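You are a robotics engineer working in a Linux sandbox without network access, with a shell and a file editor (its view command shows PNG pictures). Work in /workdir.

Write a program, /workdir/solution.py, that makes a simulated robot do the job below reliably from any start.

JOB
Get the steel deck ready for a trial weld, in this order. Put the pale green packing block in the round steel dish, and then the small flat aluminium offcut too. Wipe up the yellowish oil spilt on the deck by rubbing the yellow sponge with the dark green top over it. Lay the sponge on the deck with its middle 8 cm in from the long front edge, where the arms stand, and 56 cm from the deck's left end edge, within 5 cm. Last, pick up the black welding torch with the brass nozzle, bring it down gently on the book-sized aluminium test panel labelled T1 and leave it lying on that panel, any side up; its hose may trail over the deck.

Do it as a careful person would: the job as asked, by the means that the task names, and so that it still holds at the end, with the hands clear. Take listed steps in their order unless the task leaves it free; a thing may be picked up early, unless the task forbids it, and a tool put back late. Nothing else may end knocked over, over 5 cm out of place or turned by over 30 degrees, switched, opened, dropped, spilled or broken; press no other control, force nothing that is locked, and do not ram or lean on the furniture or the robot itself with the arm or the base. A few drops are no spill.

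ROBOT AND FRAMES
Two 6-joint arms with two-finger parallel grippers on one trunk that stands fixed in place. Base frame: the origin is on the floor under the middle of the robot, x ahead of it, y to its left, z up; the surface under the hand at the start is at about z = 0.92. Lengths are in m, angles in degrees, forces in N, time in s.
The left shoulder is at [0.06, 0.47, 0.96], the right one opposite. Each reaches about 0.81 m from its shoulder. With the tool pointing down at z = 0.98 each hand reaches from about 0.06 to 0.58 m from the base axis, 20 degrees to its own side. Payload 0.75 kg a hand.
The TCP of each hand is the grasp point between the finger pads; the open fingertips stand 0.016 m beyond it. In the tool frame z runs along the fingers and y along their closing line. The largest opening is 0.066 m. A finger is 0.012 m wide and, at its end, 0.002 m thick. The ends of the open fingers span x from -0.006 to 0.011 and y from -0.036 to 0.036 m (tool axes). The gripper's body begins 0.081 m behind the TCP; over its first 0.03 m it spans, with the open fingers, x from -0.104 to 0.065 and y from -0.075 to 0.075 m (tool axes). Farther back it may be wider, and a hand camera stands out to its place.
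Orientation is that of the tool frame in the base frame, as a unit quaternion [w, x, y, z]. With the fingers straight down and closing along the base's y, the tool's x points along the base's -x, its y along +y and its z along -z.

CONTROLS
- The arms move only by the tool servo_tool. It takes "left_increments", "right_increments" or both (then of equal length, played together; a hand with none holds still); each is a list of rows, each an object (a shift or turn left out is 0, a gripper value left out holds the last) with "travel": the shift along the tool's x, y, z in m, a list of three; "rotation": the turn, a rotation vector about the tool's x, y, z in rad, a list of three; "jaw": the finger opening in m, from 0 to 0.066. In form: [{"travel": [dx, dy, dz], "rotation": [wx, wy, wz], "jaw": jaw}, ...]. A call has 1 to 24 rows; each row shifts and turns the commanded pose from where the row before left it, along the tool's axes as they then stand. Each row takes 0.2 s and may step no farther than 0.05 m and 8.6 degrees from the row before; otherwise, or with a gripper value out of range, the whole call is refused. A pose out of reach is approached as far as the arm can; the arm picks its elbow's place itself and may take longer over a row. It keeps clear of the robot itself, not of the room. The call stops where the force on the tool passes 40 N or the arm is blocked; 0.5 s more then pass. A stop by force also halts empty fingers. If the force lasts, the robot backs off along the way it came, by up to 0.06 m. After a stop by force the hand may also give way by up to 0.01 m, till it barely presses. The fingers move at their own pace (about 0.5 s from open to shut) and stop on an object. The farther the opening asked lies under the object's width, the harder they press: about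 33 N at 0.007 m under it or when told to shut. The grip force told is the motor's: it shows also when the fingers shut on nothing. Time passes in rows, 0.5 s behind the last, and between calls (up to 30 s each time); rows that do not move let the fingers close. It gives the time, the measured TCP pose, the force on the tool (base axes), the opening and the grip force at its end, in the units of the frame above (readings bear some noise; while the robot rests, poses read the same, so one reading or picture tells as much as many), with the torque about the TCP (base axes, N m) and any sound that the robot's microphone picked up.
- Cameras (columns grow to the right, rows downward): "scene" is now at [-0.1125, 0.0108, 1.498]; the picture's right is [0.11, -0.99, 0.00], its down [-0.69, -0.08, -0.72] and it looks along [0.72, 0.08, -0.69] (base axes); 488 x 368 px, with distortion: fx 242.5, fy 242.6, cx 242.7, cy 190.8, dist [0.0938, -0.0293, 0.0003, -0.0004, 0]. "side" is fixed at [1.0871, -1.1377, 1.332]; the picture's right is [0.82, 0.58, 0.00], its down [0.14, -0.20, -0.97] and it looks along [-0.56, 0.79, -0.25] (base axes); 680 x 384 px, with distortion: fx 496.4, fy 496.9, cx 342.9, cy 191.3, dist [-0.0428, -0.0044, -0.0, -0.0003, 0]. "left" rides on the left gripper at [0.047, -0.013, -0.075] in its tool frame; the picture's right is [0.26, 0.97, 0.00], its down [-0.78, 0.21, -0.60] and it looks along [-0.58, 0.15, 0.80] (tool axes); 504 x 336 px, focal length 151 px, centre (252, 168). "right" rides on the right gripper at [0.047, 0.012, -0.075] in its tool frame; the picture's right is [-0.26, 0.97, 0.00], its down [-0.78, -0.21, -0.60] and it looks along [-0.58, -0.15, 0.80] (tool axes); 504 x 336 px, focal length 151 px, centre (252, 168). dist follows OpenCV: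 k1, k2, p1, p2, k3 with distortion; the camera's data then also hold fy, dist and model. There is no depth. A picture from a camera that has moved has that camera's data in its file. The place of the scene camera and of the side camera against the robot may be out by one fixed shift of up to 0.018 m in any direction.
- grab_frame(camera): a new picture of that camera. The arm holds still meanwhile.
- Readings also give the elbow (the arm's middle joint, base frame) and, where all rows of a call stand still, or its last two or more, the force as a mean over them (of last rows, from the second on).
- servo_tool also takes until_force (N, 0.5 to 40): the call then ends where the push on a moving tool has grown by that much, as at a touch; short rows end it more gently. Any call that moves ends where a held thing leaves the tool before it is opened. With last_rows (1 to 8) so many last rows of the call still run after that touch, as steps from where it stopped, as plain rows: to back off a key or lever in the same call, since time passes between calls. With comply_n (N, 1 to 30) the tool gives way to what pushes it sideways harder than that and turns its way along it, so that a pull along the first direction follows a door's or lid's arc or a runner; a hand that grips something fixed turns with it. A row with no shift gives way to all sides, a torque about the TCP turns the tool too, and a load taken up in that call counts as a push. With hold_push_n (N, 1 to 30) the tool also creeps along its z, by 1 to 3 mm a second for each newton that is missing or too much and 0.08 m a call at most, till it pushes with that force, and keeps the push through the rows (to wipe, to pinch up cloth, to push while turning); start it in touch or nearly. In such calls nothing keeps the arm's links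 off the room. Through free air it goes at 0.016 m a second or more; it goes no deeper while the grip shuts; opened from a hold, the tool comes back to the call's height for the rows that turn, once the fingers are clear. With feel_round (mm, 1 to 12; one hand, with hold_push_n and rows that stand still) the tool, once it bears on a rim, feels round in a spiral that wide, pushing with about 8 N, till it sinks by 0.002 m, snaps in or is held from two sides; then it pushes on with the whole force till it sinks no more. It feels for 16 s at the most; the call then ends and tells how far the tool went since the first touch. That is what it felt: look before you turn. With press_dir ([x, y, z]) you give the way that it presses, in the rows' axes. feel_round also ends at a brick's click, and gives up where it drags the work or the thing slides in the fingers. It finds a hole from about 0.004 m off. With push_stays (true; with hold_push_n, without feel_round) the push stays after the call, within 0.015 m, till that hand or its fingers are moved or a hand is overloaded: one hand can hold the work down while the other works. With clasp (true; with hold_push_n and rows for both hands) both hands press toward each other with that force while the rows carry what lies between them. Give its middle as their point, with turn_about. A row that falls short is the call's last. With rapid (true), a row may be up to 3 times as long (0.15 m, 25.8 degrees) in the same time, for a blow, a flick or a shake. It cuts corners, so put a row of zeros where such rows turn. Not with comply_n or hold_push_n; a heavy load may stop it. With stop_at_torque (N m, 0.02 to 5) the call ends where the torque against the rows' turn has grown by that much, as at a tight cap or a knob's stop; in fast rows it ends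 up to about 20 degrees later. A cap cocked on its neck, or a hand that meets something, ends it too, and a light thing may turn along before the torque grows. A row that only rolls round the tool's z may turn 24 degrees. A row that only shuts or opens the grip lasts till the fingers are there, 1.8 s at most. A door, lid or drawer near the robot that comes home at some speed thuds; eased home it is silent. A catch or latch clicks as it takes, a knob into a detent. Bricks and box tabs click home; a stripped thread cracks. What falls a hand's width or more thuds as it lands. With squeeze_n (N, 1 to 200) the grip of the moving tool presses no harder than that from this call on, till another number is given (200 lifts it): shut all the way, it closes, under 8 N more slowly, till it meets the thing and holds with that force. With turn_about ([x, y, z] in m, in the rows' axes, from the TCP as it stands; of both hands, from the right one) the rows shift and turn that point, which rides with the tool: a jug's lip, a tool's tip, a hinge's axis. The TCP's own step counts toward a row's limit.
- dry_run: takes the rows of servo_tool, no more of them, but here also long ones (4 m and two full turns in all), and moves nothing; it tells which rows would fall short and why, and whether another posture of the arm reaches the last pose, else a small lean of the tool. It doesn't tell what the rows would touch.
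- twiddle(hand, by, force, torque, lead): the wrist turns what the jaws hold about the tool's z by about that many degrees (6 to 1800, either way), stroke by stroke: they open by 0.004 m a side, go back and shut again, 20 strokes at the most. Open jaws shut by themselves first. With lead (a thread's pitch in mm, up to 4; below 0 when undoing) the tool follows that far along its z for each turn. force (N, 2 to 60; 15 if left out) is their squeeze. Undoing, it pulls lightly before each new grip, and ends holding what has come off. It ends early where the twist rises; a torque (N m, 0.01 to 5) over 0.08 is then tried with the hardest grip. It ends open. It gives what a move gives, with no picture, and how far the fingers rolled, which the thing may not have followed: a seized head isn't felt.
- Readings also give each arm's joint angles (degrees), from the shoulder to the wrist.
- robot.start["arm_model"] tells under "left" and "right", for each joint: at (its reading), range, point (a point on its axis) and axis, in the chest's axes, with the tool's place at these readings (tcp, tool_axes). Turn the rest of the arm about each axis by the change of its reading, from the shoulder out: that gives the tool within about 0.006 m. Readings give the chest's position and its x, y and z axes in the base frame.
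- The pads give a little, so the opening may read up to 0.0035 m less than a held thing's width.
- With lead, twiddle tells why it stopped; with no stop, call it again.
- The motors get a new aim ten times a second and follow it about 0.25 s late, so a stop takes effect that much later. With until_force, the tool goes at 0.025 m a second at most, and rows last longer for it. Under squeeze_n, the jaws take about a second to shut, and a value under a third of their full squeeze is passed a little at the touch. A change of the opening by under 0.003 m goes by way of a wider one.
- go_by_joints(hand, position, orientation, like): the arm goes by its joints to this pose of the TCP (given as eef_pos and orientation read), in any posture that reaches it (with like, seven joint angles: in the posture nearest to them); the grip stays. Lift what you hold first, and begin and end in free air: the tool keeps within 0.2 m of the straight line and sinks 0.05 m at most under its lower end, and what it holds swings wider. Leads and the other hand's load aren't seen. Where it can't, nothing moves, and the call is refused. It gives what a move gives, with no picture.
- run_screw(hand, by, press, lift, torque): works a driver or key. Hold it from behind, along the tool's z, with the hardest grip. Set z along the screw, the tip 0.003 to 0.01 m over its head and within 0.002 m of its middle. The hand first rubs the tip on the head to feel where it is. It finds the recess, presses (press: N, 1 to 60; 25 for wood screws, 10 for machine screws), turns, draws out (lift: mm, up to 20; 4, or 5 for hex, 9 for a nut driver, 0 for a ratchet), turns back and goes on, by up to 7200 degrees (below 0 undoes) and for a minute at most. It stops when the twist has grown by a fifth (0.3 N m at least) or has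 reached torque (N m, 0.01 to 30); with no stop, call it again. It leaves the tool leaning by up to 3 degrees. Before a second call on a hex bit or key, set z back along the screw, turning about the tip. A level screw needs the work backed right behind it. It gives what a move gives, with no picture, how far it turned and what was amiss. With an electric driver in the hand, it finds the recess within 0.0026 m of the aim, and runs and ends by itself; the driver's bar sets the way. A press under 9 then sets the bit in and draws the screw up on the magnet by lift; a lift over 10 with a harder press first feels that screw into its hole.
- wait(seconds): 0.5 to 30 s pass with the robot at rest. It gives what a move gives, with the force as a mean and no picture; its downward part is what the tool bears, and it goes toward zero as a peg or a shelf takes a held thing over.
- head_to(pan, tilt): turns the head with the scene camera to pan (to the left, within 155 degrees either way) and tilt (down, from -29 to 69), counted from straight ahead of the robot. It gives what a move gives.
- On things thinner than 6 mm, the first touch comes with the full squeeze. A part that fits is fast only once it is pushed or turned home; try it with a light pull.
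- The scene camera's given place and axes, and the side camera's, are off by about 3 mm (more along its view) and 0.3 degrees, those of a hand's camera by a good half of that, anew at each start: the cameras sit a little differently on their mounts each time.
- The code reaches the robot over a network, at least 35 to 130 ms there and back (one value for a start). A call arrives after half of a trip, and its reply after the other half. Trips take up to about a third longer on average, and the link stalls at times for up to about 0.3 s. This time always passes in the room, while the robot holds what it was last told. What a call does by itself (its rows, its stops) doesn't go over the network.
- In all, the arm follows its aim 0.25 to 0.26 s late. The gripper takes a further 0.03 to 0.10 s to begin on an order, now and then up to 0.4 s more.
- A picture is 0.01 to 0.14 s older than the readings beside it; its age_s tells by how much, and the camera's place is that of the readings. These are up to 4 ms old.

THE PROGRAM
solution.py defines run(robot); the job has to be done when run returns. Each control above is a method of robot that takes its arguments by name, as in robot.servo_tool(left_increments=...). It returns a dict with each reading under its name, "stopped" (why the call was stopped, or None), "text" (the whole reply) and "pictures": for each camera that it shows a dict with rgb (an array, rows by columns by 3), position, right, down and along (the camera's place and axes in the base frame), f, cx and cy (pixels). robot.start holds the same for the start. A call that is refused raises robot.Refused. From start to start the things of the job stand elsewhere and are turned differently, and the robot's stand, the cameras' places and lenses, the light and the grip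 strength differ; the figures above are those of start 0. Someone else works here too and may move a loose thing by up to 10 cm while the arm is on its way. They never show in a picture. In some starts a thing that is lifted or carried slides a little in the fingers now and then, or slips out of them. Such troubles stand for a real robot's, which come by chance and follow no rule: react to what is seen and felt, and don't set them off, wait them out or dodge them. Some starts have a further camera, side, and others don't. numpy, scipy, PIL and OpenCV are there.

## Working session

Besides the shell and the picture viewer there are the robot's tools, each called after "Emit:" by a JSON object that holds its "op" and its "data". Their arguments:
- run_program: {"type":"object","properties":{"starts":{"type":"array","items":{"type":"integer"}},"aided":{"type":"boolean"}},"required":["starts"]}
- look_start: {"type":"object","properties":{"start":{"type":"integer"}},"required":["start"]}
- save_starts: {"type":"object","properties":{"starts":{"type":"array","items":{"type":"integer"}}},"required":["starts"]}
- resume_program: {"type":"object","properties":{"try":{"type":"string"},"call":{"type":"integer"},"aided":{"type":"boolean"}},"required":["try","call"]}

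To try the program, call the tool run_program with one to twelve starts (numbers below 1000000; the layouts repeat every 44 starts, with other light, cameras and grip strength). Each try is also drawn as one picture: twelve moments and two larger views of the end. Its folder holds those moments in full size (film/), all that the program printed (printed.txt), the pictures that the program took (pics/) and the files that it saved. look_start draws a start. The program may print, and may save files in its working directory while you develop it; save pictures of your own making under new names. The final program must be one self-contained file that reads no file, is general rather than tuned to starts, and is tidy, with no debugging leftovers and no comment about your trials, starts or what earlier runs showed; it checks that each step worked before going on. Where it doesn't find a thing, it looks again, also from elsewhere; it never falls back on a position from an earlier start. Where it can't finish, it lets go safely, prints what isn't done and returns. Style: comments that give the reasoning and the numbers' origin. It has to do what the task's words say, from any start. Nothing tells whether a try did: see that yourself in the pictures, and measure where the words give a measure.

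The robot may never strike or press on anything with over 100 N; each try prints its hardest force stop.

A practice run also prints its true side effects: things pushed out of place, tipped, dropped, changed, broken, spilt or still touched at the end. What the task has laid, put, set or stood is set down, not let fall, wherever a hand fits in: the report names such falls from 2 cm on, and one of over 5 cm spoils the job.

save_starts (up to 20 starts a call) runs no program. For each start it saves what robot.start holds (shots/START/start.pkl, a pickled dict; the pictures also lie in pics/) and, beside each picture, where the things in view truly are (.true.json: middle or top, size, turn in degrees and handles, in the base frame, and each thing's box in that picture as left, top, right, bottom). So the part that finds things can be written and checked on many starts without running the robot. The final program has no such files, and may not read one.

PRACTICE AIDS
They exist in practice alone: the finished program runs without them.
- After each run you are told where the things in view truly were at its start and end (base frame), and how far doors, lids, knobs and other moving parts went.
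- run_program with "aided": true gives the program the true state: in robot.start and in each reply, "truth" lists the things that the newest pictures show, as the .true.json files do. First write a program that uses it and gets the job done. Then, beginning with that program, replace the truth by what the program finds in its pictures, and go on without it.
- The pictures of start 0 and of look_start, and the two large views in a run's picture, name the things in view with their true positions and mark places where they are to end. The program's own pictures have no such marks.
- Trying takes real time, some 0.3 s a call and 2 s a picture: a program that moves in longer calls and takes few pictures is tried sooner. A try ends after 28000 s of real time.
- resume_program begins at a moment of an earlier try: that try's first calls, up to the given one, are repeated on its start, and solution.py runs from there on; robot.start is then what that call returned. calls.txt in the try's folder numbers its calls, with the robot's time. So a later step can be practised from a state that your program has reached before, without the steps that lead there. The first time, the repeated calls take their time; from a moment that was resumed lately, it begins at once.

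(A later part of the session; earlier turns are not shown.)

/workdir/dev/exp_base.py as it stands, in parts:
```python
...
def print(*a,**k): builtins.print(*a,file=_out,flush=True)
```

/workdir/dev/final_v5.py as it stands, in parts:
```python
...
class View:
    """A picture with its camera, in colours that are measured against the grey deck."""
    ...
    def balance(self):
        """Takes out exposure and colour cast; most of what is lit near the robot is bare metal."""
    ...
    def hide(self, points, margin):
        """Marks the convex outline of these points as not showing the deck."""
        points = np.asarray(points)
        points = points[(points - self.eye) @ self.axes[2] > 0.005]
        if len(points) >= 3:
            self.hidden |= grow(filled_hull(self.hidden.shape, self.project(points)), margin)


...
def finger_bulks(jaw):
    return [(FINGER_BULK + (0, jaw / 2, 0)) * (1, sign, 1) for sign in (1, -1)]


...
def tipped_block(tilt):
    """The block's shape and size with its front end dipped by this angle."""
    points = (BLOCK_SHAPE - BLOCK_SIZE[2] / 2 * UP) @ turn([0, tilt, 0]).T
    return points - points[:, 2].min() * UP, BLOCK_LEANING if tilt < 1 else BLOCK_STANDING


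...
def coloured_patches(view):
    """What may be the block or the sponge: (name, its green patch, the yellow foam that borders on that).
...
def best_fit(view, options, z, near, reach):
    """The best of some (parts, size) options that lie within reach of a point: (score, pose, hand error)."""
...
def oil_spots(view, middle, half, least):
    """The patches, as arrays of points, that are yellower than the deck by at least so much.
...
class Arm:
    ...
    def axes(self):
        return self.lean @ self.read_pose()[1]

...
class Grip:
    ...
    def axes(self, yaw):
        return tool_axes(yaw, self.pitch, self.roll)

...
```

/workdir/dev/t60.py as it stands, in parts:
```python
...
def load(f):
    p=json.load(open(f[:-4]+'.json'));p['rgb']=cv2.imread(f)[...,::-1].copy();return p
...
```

View /workdir/v/m1.png

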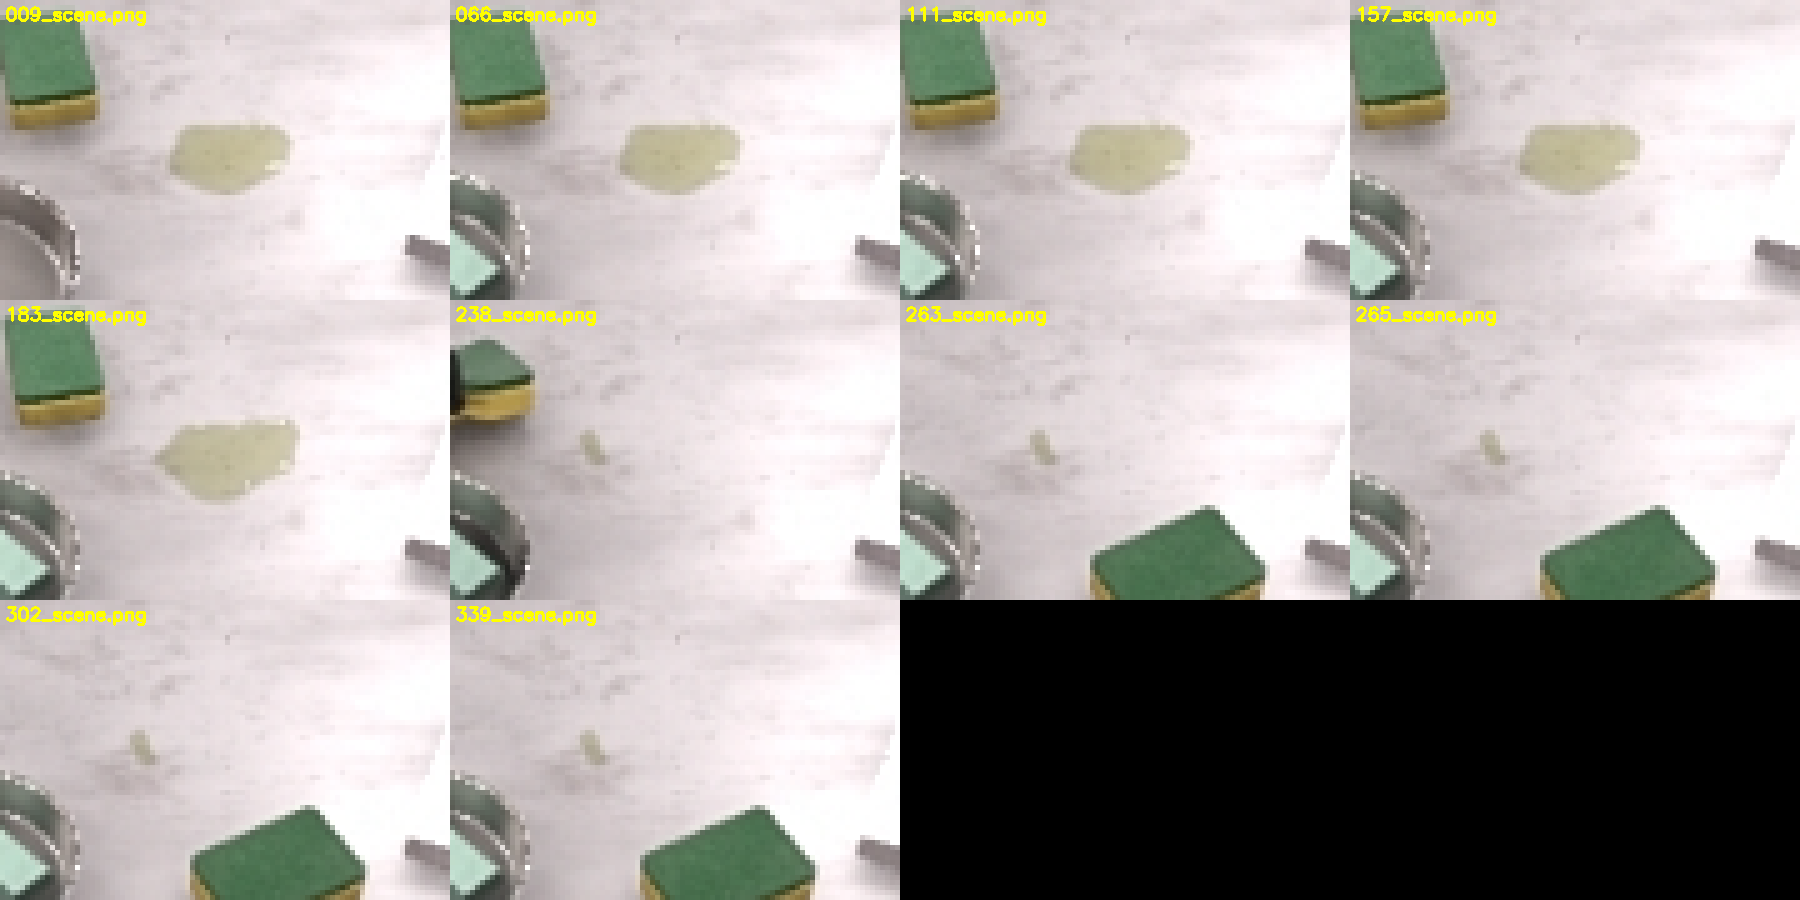

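```bash
cd /workdir/dev; cat > t72.py <<'EOF'
import sys,glob,cv2,json,numpy as np,time
import importlib.util
sp=importlib.util.spec_from_file_location('S','/workdir/dev/final_v5.py');S=importlib.util.module_from_spec(sp);sp.loader.exec_module(S)
MOUNT={'left':(np.array([0.047,-0.013,-0.075]),np.array([[0.26,0.97,0],[-0.78,0.21,-0.6],[-0.58,0.15,0.8]])),
       'right':(np.array([0.047,0.012,-0.075]),np.array([[-0.26,0.97,0],[-0.78,-0.21,-0.6],[-0.58,-0.15,0.8]]))}
L="2200:79 2205:108 2209:75 2213:70 2220:37 2224:36 2231:75 2236:36 2239:111 2243:35 2421:76 2424:34 2428:74 2432:107 2442:78 2447:35 2452:37 2457:96 2462:74 2423:38 2426:78 2430:77 2435:108 2437:37 2439:36 2443:75 2448:79 2450:36 2453:77 2455:114 2464:96 2469:77 2474:76 2477:106 2484:42 2490:75 2493:107 2493:109 2500:38 2502:72 2504:34"
for a in L.split():
    s,k=a.split(':');f=[x for x in glob.glob(f'/workdir/runs/0*_start{s}/pics/{int(k):03d}_*.png') if x.split('/')[3][:3] in('038','040','041','044')][0]
    side='left' if 'left' in f else 'right'
    j=json.load(open(f[:-3]+'json'));j['rgb']=cv2.imread(f)[...,::-1]
    v=S.View(j);m,A=MOUNT[side]
    R=v.axes.T@np.linalg.inv(A.T);u,_,w=np.linalg.svd(R);R=u@w
    tcp=v.eye-R@m;v.tcp=tcp
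    for b in S.finger_bulks(0.039): v.hide(b@R.T+tcp,4)
    v.hidden[300:]=True;v.balance();t=time.time()
    ps=[p for n,p,_ in S.coloured_patches(v) if n=='block']
    sc=[S.best_fit(v,[([(p,shape)],size) for p in ps],tcp[2]-drop,tcp,0.05)[0] for (shape,size),drop in(((S.BLOCK_SHAPE,S.BLOCK_SIZE),0.02),(S.tipped_block(0.3),0.036))]
    print(a,np.round(sc,2),'%.2f'%(sc[1]-sc[0]),'DIP' if s in('2220','2423','2430','2484','2493') else '','%.1fs'%(time.time()-t))
EOF
python3 t72.py > /tmp/t72.txt &
cat > t73.py <<'EOF'
import sys,glob,cv2,json,numpy as np
import importlib.util
sp=importlib.util.spec_from_file_location('S','/workdir/dev/final_v5.py');S=importlib.util.module_from_spec(sp);sp.loader.exec_module(S)
def V(f):
    j=json.load(open(f[:-3]+'json'));j['rgb']=cv2.imread(f)[...,::-1];return S.View(j).balance()
for r in sorted(sum((glob.glob(f'/workdir/runs/{n}_*') for n in('033','038','040','041','044')),[])):
    fs=sorted(glob.glob(r+'/pics/*_scene.png'))[1:];sp0=None;o=[];far=[]
    for f in fs:
        v=V(f)
        if sp0 is None:
            c=[s for s in S.oil_spots(v,(0.5,0),(0.25,0.6),0.06) if len(s)>100]
            if not c: continue
            sp0=c[0];mid=sp0.mean(0)
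        tr=[(len(s),round(float(np.linalg.norm(sp0-s.mean(0),axis=1).min()),3)) for s in S.oil_spots(v,mid,(0.12,0.12),0.04)]
        o.append(max([n for n,d in tr if d<0.02]+[0]));far+=[(f[-13:-10],n,d) for n,d in tr if 0.02<=d<0.07]
    print(r[-4:],o,far)
EOF
python3 t73.py; wait; cat /tmp/t72.txt
```

```text
2026 [665, 665, 663, 669, 661, 0, 0, 0, 0, 0] []
2031 [622, 622, 621, 623, 623, 626, 624, 621, 623, 619, 624, 621, 622, 622, 619, 623, 619, 0, 0, 0, 0, 0] []
2035 [635, 634, 631, 629, 631, 628, 0, 0, 0, 0, 0] []
2038 [1508, 779, 1495, 1500, 0, 0, 0, 0, 0, 0, 0] []
2042 [725, 726, 729, 729, 734, 729, 729, 728, 740, 733, 736, 731, 741, 731, 731, 729, 741, 738, 66, 64, 0, 0, 0, 0, 0] [('007', 31, 0.069), ('009', 56, 0.068), ('009', 9, 0.066), ('027', 52, 0.068), ('061', 26, 0.065), ('106', 8, 0.069), ('159', 15, 0.067), ('307', 9, 0.064)]
2045 [630, 631, 635, 632, 636, 634, 0, 0, 0, 0, 0] []
2049 [664, 670, 663, 664, 665, 672, 0, 0, 0, 0, 0] []
2053 [630, 634, 633, 640, 643, 635, 636, 634, 637, 635, 0, 0, 0, 0, 0] []
2058 [638, 636, 626, 628, 622, 624, 0, 0, 0, 0, 0] []
2065 [635, 631, 633, 629, 631, 630, 0, 0, 0, 0, 0, 0, 0] []
2200 [626, 618, 628, 637, 634, 630, 630, 629, 632, 625, 628, 624, 0, 0, 0, 0, 0] []
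2205 [629, 627, 629, 627, 630, 632, 621, 0, 0, 0, 0, 0] []
2209 [622, 618, 617, 613, 620, 626, 0, 0, 0, 0, 0, 0] []
2213 [629, 632, 633, 631, 625, 631, 0, 0, 0, 0, 0, 0] []
2220 [608, 611, 611, 611, 608, 610, 0, 0, 0, 0, 0] []
2224 [620, 631, 627, 627, 0, 0, 0, 0, 0] []
2231 [619, 615, 617, 612, 615, 610, 0, 0, 0, 0, 0] []
2236 [616, 615, 615, 610, 613, 606, 613, 613, 616, 614, 614, 613, 615, 615, 615, 613, 619, 613, 618, 613, 616, 0, 0, 0, 0, 0, 0] []
2239 [646, 660, 647, 654, 648, 635, 651, 0, 0, 0, 0, 0] []
2243 [758, 766, 769, 776, 771, 28, 29, 30, 29, 28, 37, 31, 29, 0, 0, 0, 0, 0] []
2421 [607, 614, 605, 613, 608, 608, 615, 614, 610, 613, 603, 609, 0, 0, 0, 0, 0, 0, 0] []
2424 [623, 628, 626, 625, 0, 0, 0, 0, 0, 0] []
2428 [614, 623, 612, 620, 619, 617, 617, 622, 619, 618, 618, 612, 0, 0, 0, 0, 0, 0, 0] []
2432 [629, 621, 625, 625, 619, 624, 623, 0, 0, 0, 0, 0] []
2436 [625, 620, 630, 625, 623, 624, 622, 624, 0, 0, 0, 0, 0] []
2442 [640, 639, 643, 638, 635, 634, 0, 0, 0, 0, 0] []
2447 [629, 631, 628, 630, 0, 0, 0, 0, 0] []
2452 [623, 616, 619, 627, 621, 0, 0, 0, 0, 0] []
2457 [617, 625, 618, 624, 625, 621, 621, 0, 0, 0, 0, 0] []
2462 [627, 631, 625, 629, 630, 626, 627, 0, 0, 0, 0, 0] []
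2423 [619, 621, 357, 617, 616, 616, 618, 0, 0, 0, 0, 0, 0] []
2426 [610, 617, 613, 615, 612, 611, 0, 0, 0, 0, 0] []
2430 [633, 633, 635, 636, 639, 638, 636, 0, 0, 0, 0, 0] []
2435 [616, 614, 617, 612, 605, 612, 609, 0, 0, 0, 0, 0, 0] []
2437 [771, 769, 767, 768, 0, 0, 0, 0, 0] []
2439 [755, 773, 0, 788, 784, 783, 0, 0, 0, 0, 0] []
2443 [600, 600, 599, 614, 604, 607, 769, 805, 0, 0, 0, 0, 0] []
2446 [616, 617, 624, 623, 624, 613, 623, 0, 0, 0, 0, 0, 0] []
2448 [621, 611, 626, 610, 612, 615, 0, 0, 0, 0, 0, 0] []
2450 [629, 627, 627, 623, 0, 0, 0, 0, 0] []
2453 [642, 629, 636, 629, 630, 637, 0, 0, 0, 0, 0] []
2455 [620, 633, 632, 623, 627, 634, 628, 0, 0, 0, 0, 0] []
2464 [607, 609, 611, 612, 612, 617, 609, 612, 611, 617, 613, 620, 618, 0, 0, 0, 0, 0] []
2469 [621, 619, 614, 616, 617, 618, 0, 0, 0, 0, 0] []
2474 [654, 645, 656, 654, 643, 649, 0, 0, 0, 0, 0] []
2477 [632, 634, 640, 638, 639, 638, 638, 634, 0, 0, 0, 0, 0] []
2484 [629, 634, 634, 628, 635, 772, 0, 0, 0, 0, 0] [('238', 59, 0.022), ('263', 61, 0.022), ('265', 61, 0.022), ('302', 58, 0.022), ('339', 60, 0.022)]
2490 [628, 628, 637, 626, 633, 626, 632, 0, 0, 0, 0, 0, 0, 0, 0] []
2493 [637, 635, 635, 632, 637, 631, 634, 0, 0, 0, 0, 0] []
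2500 [634, 638, 638, 638, 0, 0, 0, 0, 0] []
2502 [634, 624, 631, 627, 628, 633, 0, 0, 0, 0, 0] []
2504 [622, 616, 620, 619, 0, 0, 0, 0, 0] []
2200:79 [0.97 0.43] -0.54  0.1s
2205:108 [0.97 0.64] -0.33  0.1s
2209:75 [0.96 0.41] -0.55  0.1s
2213:70 [0.73 0.  ] -0.73  0.2s
2220:37 [0.72 0.96] 0.24 DIP 0.1s
2224:36 [0.97 0.51] -0.47  0.1s
2231:75 [0.97 0.58] -0.40  0.1s
2236:36 [0.94 0.41] -0.52  0.2s
2239:111 [0.97 0.47] -0.50  0.1s
2243:35 [0.97 0.58] -0.39  0.1s
2421:76 [0.98 0.5 ] -0.48  0.1s
2424:34 [0.98 0.55] -0.43  0.1s
2428:74 [0.98 0.52] -0.46  0.1s
2432:107 [0.94 0.38] -0.56  0.1s
2442:78 [0.96 0.43] -0.53  0.1s
2447:35 [0.92 0.48] -0.44  0.2s
2452:37 [0.94 0.54] -0.41  0.2s
2457:96 [0.97 0.6 ] -0.37  0.1s
2462:74 [0.97 0.45] -0.52  0.1s
2423:38 [0.6  0.95] 0.35 DIP 0.2s
2426:78 [0.97 0.59] -0.38  0.1s
2430:77 [0.47 0.95] 0.48 DIP 0.2s
2435:108 [0.97 0.49] -0.48  0.1s
2437:37 [0.95 0.54] -0.41  0.1s
2439:36 [0.94 0.71] -0.23  0.2s
2443:75 [0.92 0.76] -0.16  0.1s
2448:79 [0.96 0.36] -0.60  0.2s
2450:36 [0.97 0.62] -0.34  0.1s
2453:77 [0.97 0.5 ] -0.47  0.1s
2455:114 [0.97 0.53] -0.44  0.1s
2464:96 [0.96 0.41] -0.56  0.1s
2469:77 [0.97 0.56] -0.41  0.1s
2474:76 [0.97 0.44] -0.54  0.1s
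2477:106 [0.98 0.45] -0.53  0.1s
2484:42 [0.47 0.97] 0.51 DIP 0.1s
2490:75 [0.97 0.55] -0.43  0.1s
2493:107 [0.57 0.98] 0.40 DIP 0.2s
2493:109 [0.56 0.98] 0.42 DIP 0.1s
2500:38 [0.95 0.58] -0.37  0.2s
2502:72 [0.95 0.37] -0.58  0.1s
2504:34 [0.97 0.56] -0.41  0.1s
```

```bash
cd /workdir; cmp solution.py dev/final_v5.py && echo same; wc -l src/* solution.py; cat src/p9*
```

```text
same
   116 src/p0_head.py
   138 src/p1_view.py
   168 src/p2_solid.py
   124 src/p3_edges.py
    47 src/p4_deck.py
    72 src/p5_torch.py
   274 src/p6_arm.py
   163 src/p7_plan.py
   371 src/p8_cell.py
   388 src/p9_job.py
  1861 solution.py
  3722 total
# ---------------------------------------------------------------- the job

SPONGE_GOAL = (0.08, -0.56, 0.0)    # from the deck's front left corner, as the job says


class Job(Cell):
    """Each step does one move from a new survey, and returns True once it sees that its work is done."""

    def __init__(self, robot):
        super().__init__(robot)
        self.mishap = None          # where a hand was when something last went wrong
        self.tries = Counter()      # of the moves that are varied, or given up, when they come round again

    def insist(self, step, *args, rounds=20):
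        for _ in range(rounds):
            try:
                if step(*args):
                    return True
            except Setback as setback:
                print("Trying again:", setback)
                self.mishap = next((arm.point for arm in self.arms.values() if not arm.parked), None)
                self.let_go()
        return False

    def search(self, name, likely):
        """For a thing that the head camera doesn't show, a hand looks: where it should be, then round about."""
        hints = [self.known.pop(name).point] if name in self.known else []
        hints += [point for point in (self.mishap, likely) if point is not None]
        # Glare may hide it, and that moves with the camera, so no two searches look from the same places.
        self.tries["search"] += 1
        yaws = self.tries["search"] + np.arange(5) * 2 * np.pi / 5
        around = [hint + way * heading(yaw + 10 * way) for way in (0.06, 0.12) for hint in hints for yaw in yaws]
        for spot in hints + around:
            side = nearer_side(spot)
            # The picture is widest along the closing line, so that goes along the panel.
            axes = tool_axes(facing(side, Pose(spot, self.known["panel"].yaw + np.pi / 2)).yaw)
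            arm = self.use(side)
            arm.travel(drawn_in(side, at_height(spot, PANEL_Z + 0.12), axes), axes, JAW_OPEN)
            if self.sight(arm, name, spot):
                return
        raise Setback(f"can't see the {name}")

    def nudge(self, name, believed):
        """Pushes with shut fingers a thing that can't stay as it lies.

        The block on its end, or the sponge on its side, is tipped over right side up. A sponge
        that is too far off to be taken crosswise is swung round till it points at the shoulder.
        """
        side = nearer_side(believed.point)
        arm, outward = self.use(side), bearing(believed.point - SHOULDER[side])
        axes = tool_axes(outward, np.radians(35))
        arm.travel(drawn_in(side, believed.point + 0.11 * UP - 0.06 * heading(outward), axes), axes, JAW_OPEN)
        thing = self.sight(arm, name, believed.point)
        if thing is None or thing.size != believed.size:
            return
        if thing.size == BLOCK_STANDING:
            tips = thing.place(lattice((0.05, 0.025, 0.0, -0.025), (0.0,), (0.055,)))
        elif thing.size == SPONGE_ON_SIDE:
            # It slides on the steel unless the push is just under its upper edge, and rises with that.
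            tips = thing.place([(0.0, 0.055, 0.057), (0.0, 0.035, 0.057), (0.0, 0.02, 0.057),
                                (0.0, 0.008, 0.061), (0.0, -0.005, 0.064), (0.0, -0.02, 0.062)])
        else:
            thing = facing(side, thing)
            askew = wrap(thing.yaw - outward)
            if abs(askew) < 0.4:
                raise Setback("the sponge is out of reach")
            # Pushed 30 mm from its middle, it pivots about as far on the other side. A tip
            # 10 mm above the deck pushes it too low to tip it over.
            pivot, flank = np.array([-0.03, 0.0, 0.0]), np.copysign(thing.size[1] / 2, askew)
            tips = [thing.place((0.03, flank + np.copysign(0.02, flank), 0.01))]
            for swung in np.linspace(0, np.clip(askew, -0.9, 0.9), 5):
                tips.append(Pose(thing.place(pivot), thing.yaw - swung).place((0.03, flank, 0.01) - pivot))
        points = np.array(tips) - TIP_BEYOND_TCP * axes[:, 2]
        arm.go(points[0] + 0.045 * UP, axes, 0.0, 0.02)
        arm.go(points[0], stride=0.01)
        arm.settle(points[0], 0.003)
        for point in points[1:]:
            arm.step_to(point, axes)
        arm.shift(0.01 * UP + (points[-2] - points[-1]) / 2, 0.015)

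    # ---- the block and the offcut

    def to_dish(self, grip):
        """The easiest place in the dish, with its cost: the block goes to one side, the offcut in the room beside it."""
        middle = at_height(self.known["dish"].point, DISH_FLOOR_Z)
        if grip.name == "block":
            places = [(middle + np.outer((0.016, -0.016), heading(yaw + np.pi / 2)), yaw, 0.0)
                      for yaw in np.radians(np.arange(0, 360, 20))]
            return easiest(grip.squared(), BLOCK_SIZE, places, self.things("block"))
        block = Pose(at_height(self.known["block"].point, DISH_FLOOR_Z), self.known["block"].yaw)
        along, across, _ = block.local(middle)
        # 45 mm between their middles leaves room for a finger. On top of the block is the last resort.
        spots = block.place([(along, np.copysign(0.045, across), 0), (along, np.copysign(0.04, across), 0), (0, 0, BLOCK_SIZE[2])])
        places = [(spots, block.yaw + flip, np.array([0.0, 1.0, 2 * RELAY_COST])) for flip in (0, np.pi)]
        return easiest(grip.squared(), OFFCUT_SIZE, places, self.things("offcut"))

    def over_rim(self, grip, pose):
        """Takes the held thing to above a pose in the dish.

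        The block is held only lightly, so its height is kept closely: 18 mm over the 28 mm rim
        leaves room for an end that dips in the fingers, and a fall of under 50 mm should it slip.
        """
        if grip.name != "block":
            self.carry(grip, pose, 0.02)
            return
        arm, axes, clearance = self.arms[grip.side], grip.axes(pose.yaw), 0.018
        point = grip.point(Pose(at_height(pose.point, DISH_RIM_Z + clearance), pose.yaw), arm.jaw)
        way, back = gap(arm.point, point), heading(bearing(arm.point - point))
        if way > 0.1 or arm.point[2] < point[2] - 0.012:
            self.carry(grip, Pose(at_height(pose.point + min(way, 0.19) * back, DISH_RIM_Z), pose.yaw), clearance)
        # How far the arm sags depends on the way it goes, so that is taken out on the same line, short of the rim.
        for short in (0.13, 0.0):
            if short < way:
                goal = drawn_in(arm.side, point + short * back, axes, FULL_STRETCH)
                # Nearer the shoulder it sags less, by some 5 mm in 0.1 m.
                nearer = np.clip(stretch(arm.side, arm.point, axes) - stretch(arm.side, goal, axes), 0.0, 0.1)
                arm.step_to(goal - 0.05 * nearer * UP, axes, 0.015)

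    def stand_on_end(self, side, onward):
        """Leans the hand from 45 degrees forward to as far back, and so stands the held block up for a nudge."""
        grip = Grip("block", side, np.radians(-45))
        grip.hold = grip.hold._replace(tip_rise=BLOCK_SIZE[0] / 2 - TIP_BEYOND_TCP)
        self.held_size = BLOCK_STANDING

        def drawback(spots):
            """Farther from the shoulder, the wrist would near its end stop."""
            return excess(np.linalg.norm(spots - SHOULDER[side], axis=1) - 0.3, 0.03)

        self.stage(grip, (0.16, *BLOCK_STANDING[1:]), onward, drawback)         # with room to fall either way
        self.known["block"].size = BLOCK_STANDING

    def in_dish(self, name):
        return gap(self.known[name].point, self.known["dish"].point) < DISH_FLOOR_RADIUS

    def put_in_dish(self, name):
        if name in self.known and self.known[name].size == BLOCK_STANDING:     # before the head camera overrules a hand
            self.nudge(name, self.known.pop(name))
        self.survey("panel", "dish")
        # The head camera barely shows the offcut, so where a hand last saw it or set it down stands.
        if name not in self.by_head and (name == "block" or name not in self.known or self.mishap is not None):
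            self.search(name, self.known["panel"].point)
        self.mishap = None
        thing = self.known[name]
        stuck = len(self.failed_grips) > 2 or not grips_for(name, thing, self.things(name))
        # One that has slipped in and leans on the wall is laid flat, if the fingers can be got round it.
        flat = thing.size in (BLOCK_SIZE, OFFCUT_SIZE) and all(
            gap(corner, self.known["dish"].point) < DISH_RIM_RADIUS for corner in thing.place(box(thing.size)))
        if self.in_dish(name) and (flat or name in self.finished or stuck and self.tries["drag " + name] > 1):
            return True
        if stuck:
            self.tries["drag " + name] += 1
            self.failed_grips = []
            self.drag_free(name)
            return False

        def to_right():
            size = self.known[name].size if name in self.known else self.held_size
            return size == BLOCK_OVERTURNED and self.tries["right block"] < 4

        def onward(grip):
            return excess(np.radians(45) - grip.pitch, 0.05) if to_right() else self.to_dish(grip)[0]

        self.finished.discard(name)
        grip, by_relay = self.take(name, onward)
        grip, arm = grip.squared(), self.arms[grip.side]
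        if to_right():
            if grip.pitch > np.radians(38):
                self.stand_on_end(grip.side, onward)
            else:
                self.stage(grip, self.held_size, onward)
            self.tries["right block"] += 1
            return False
        cost, pose = self.to_dish(grip)
        for _ in range(3):
            if pose is None or cost > by_relay or self.held_size == BLOCK_LEANING:
                break
            # The camera looks ahead of the fingers; from a little behind, it shows the whole dish.
            self.over_rim(grip, Pose(pose.place((-0.07 * np.sin(grip.pitch), 0, 0)), pose.yaw))
            view = arm.look()
            if not (self.sight(arm, "dish", view=view) or self.glance("dish")):
                break
            if name == "offcut":
                self.sight(arm, "block", self.known["dish"].point, view)
            cost, better = self.to_dish(grip)
            if better is not None and cost <= by_relay + 2 and gap(better.point, pose.point) < 0.04:
                self.over_rim(grip, better)
                self.set_down(grip, better)
                self.finished.add(name)
                if name == "block":
                    return bool(self.sight(arm, name)) and self.in_dish(name)
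                # Bright on bright steel, the offcut may not show. Then the spot where it touched down counts.
                view = arm.look()
                self.sight(arm, "dish", view=view)
                self.sight(arm, name, view=view, reach=0.015)
                return self.in_dish(name)
            pose = better
        self.stage(grip, self.held_size, onward)
        return False

    # ---- the sponge

    def room_to_topple(self, sponge):
        """Whether a sponge on its side would land on bare deck; it goes some 55 mm."""
        landing = sponge.place(footprint(SPONGE_SIZE, 0.015) - (0.0, 0.055, 0.0))
        return (self.ground(landing) == DECK_Z).all() and (heights(self.things("sponge"), landing) == DECK_Z).all()

    def wipe(self, grip, size):
        """Rubs the held sponge over the oil until the head camera sees none left."""
        arm = self.arms[grip.side]
        spill = self.oil + self.head_error
        middle, left_over = spill.mean(0), spill
        for _ in range(4):
            _, poses = wipe_path(grip, size, left_over, self.things())
            if poses is None:
                break
            self.carry(grip, poses[0])
            start, axes = grip.point(poses[0], arm.jaw), grip.axes(poses[0].yaw)
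            arm.go(start + 0.015 * UP, axes, stride=0.01)
            arm.lower(start[2])
            for pose in poses[1:]:
                arm.move(at_height(grip.point(pose, arm.jaw), arm.point[2]), axes, stride=0.012,
                         hold_push_n=3, press_dir=(-UP @ arm.aim_axes).tolist())
            # 0.18 m toward its own side, the hand is out of the head camera's way. It avoids having to
            # go high. So near the shoulder it must stand steeper, which dips one end of the sponge.
            aside = min((middle + (ahead, np.copysign(0.18, SHOULDER[grip.side][1]), 0) for ahead in (0, 0.03, 0.06, 0.09)),
                        key=lambda spot: self.ceiling(middle, spot))
            steeper = max(grip.pitch - np.radians(35), 0.0)
            self.carry(grip.leant(-steeper), Pose(aside, poses[0].yaw), 0.025 + steeper * size[0] / 2)
            view = self.head_view()
            # A streak too thin for full colour still comes to a quarter of it.
            traces = [spots for spots in oil_spots(view, middle, (0.12, 0.12), 0.04)
                      if np.linalg.norm(spill - spots.mean(0), axis=1).min() < 0.02]
            if not traces and view.look_up(spill)[1].mean() > 0.9:
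                self.finished.add("oil")
                self.carry(grip, poses[0])
                return
            left_over = np.vstack(traces or [spill])

    def wipe_and_lay(self):
        self.survey("oil")
        if "sponge" not in self.by_head:
            self.search("sponge", self.oil.mean(0))
        goal, sponge = self.corner.place(SPONGE_GOAL), self.known["sponge"]
        # It is to end lying flat. If it won't be righted, it does its work on its side.
        size, to_right = sponge.size, sponge.size == SPONGE_ON_SIDE and self.tries["right sponge"] < 6
        self.tries["right sponge"] += to_right
        if to_right and self.room_to_topple(sponge) or not grips_for("sponge", sponge, self.things("sponge")):
            self.finished.discard("sponge")
            self.nudge("sponge", sponge)
            return False
        # The job allows 50 mm; the rest is for the camera's error.
        if {"oil", "sponge"} <= self.finished and gap(sponge.point, goal) < 0.03 and not to_right:
            return True

        def to_goal(grip):
            spots = goal + np.array([off * heading(yaw) for off in (0.0, 0.012, 0.024) for yaw in np.arange(6) * np.pi / 3])
            places = [(spots, yaw, 150 * np.linalg.norm(spots - goal, axis=1)) for yaw in np.radians(np.arange(0, 360, 20))]
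            return easiest(grip.squared(), size, places, self.things("sponge"))

        costs = {}

        def onward(grip):
            key = (grip.side, grip.pitch, grip.offset, "oil" in self.finished)
            if key not in costs:
                costs[key] = to_goal(grip)[0]
                if "oil" not in self.finished:
                    rubbing, _ = wipe_path(grip.squared(), size, self.oil + self.head_error, self.things("sponge"))
                    costs[key] = rubbing + min(costs[key], 3 * RELAY_COST)
            # Taken near its end, or askew by its upper edge, it would work loose in the rubbing.
            return costs[key] + ("oil" not in self.finished) * (200 * abs(grip.offset) + 60 * abs(grip.roll))

        def drawback(spots):
            """It is the hardest of the things to take, and belongs at its goal only after the wiping."""
            return RELAY_COST + 20.0 * ("oil" not in self.finished) * (np.linalg.norm(spots - goal, axis=1) < 0.065)

        self.finished.discard("sponge")
        grip, by_relay = self.take("sponge", onward, drawback)
        fit_to_wipe, grip, size = onward(grip) <= by_relay, grip.squared(), self.held_size
        if to_right and size == SPONGE_ON_SIDE:
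            self.stage(grip, (size[0], 0.16, size[2]), onward, drawback)        # with room to fall either way
            return False
        if "oil" not in self.finished and fit_to_wipe:
            self.wipe(grip, size)
        _, pose = to_goal(grip)
        if "oil" in self.finished and pose is not None:
            self.carry(grip, pose)
            self.set_down(grip, pose)
            self.finished.add("sponge")
        else:
            self.stage(grip, size, onward, drawback)
        return False

    # ---- the torch

    def panel_spots(self):
        return self.known["panel"].place(lattice(np.arange(-0.12, 0.121, 0.005), np.arange(-0.07, 0.071, 0.005), PANEL_SIZE[2:]))

    def torch_margins(self, spots, yaw):
        """How far inside the panel the rings, the torch's middle and its nozzle's root are, with the handle at these spots."""
        return [self.known["panel"].inside(spots + Pose(np.zeros(3), yaw).place(local))
                for local in (RINGS_AT, TORCH_MIDDLE_AT, NOZZLE_ROOT_AT)]

    def draw_torch_near(self):
        """Lifts the nozzle a little, draws the torch in by it, and lays the nozzle on the panel.

        That brings the handle within reach. Also, taken by the handle, the torch may turn nozzle
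        down in the fingers, and a nozzle that was still on the deck would plough the light panel along.
        """
        panel, torch, spots = self.known["panel"], self.known["torch"], self.panel_spots()
        pulls = (spots - self.known["nozzle"].point) * (1, 1, 0)
        rings = torch.place(RINGS_AT) + pulls - SHOULDER[nearer_side(torch.point)]
        # The nozzle is to lie well inside. The handle trails behind as it now points: there it
        # should take an upright hand, as it does up to 0.5 m from the shoulder, and stay off the panel.
        drawback = (excess(0.05 - panel.inside(spots), 0.01) + 10 * np.linalg.norm(pulls, axis=1)
                    + excess(np.hypot(rings[:, 0], rings[:, 1]) - 0.5, 0.03)
                    + excess(panel.inside(torch.place((-HANDLE_SIZE[0] / 2, 0, 0)) + pulls) + 0.01, 0.01))
        grip, _ = self.take("nozzle")
        del self.known["torch"]
        _, pose = easiest(grip, NOZZLE_SIZE, [(spots, self.arms[grip.side].yaw, drawback)], [panel])
        if pose is None:
            raise Setback("the panel is out of reach")
        self.carry(grip, pose, 0.035)           # the neck slopes down from the nozzle, and must clear the panel too
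        self.set_down(grip, pose)

    def torch_places(self, torch, spring_back):
        """Places that keep the torch on the panel, also once the hose has taken back that share of the turn."""
        spots, places = self.panel_spots(), []
        for swing in np.radians(np.arange(-70, 71, 5)):
            drawback = abs(swing)
            for share in (1, 1 - spring_back):
                rings, middle, nozzle = self.torch_margins(spots, torch.yaw + share * swing)
                # The handle must bear. The light nozzle should too, but may stand out over the edge.
                drawback = (drawback + excess(0.015 - rings, 0.01) + excess(0.06 - middle, 0.025)
                            + np.clip(0.02 - nozzle, 0, 0.05) / 0.025)
            best = np.argsort(drawback)[:10]
            places.append((spots[best], torch.yaw + swing, drawback[best]))
        return places

    def lay_torch(self):
        self.survey("panel", "torch", "nozzle")
        torch = self.known["torch"]
        rings, middle, _ = self.torch_margins(torch.point, torch.yaw)
        # It is longer than the panel. With the handle borne, a nozzle that stands out stays 10 mm clear of the deck.
        if "torch" in self.finished and rings > -0.01 and middle > 0.025:
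            return True
        self.finished.discard("torch")
        ways = grips_for("torch", torch, self.things("torch", "nozzle"))
        if not ways or ways[0][0] > 6.5 or max(middle, self.known["panel"].inside(self.known["nozzle"].point)) < 0.005:
            self.draw_torch_near()
            return False
        grip, _ = self.take("torch")
        arm = self.arms[grip.side]
        del self.known["nozzle"]
        held = Pose(arm.point, arm.yaw)
        places = self.torch_places(held, 0.8 if self.tries["torch"] else 0.4)
        # The round handle may be rolled a little on the way.
        options = [grip.leant(0.0, roll) for roll in np.radians((-15, 0, 15))]
        (_, pose), grip = min(((easiest(option, HANDLE_SIZE, places, self.things()), option) for option in options),
                              key=lambda way: way[0][0] + 4 * abs(way[1].roll - grip.roll))
        if pose is None:
            raise Setback("the panel is out of reach")
        # Turned too far and back again, the torch drags the hose round, which then has less to spring back.
        # It goes with its nozzle raised by 5 degrees, and lands with that 2 degrees down, so that nothing drops.
        beyond = np.clip(wrap(pose.yaw - held.yaw), -0.6, 0.6)
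        for stop in (Pose(pose.place((0, 0.1 * beyond, 0)), pose.yaw + beyond), pose):
            self.carry(grip.leant(np.radians(-5)), stop, 0.04)
        self.set_down(grip.leant(np.radians(2)), pose)
        self.finished.add("torch")
        self.tries["torch"] += 1
        return False


def run(robot):
    job = Job(robot)
    steps = [("put the block in the dish", job.put_in_dish, "block"),
             ("put the offcut in the dish", job.put_in_dish, "offcut"),
             ("wipe up the oil and lay the sponge down", job.wipe_and_lay),
             ("lay the torch on the panel", job.lay_torch)]
    try:
        while steps and job.insist(*steps[0][1:]):
            steps.pop(0)
    except robot.Refused as refusal:
        print("A call was refused:", refusal)
    job.let_go()
    for words, *_ in steps:
        print("Not done:", words)
    if not steps:
        print("All done.")
```

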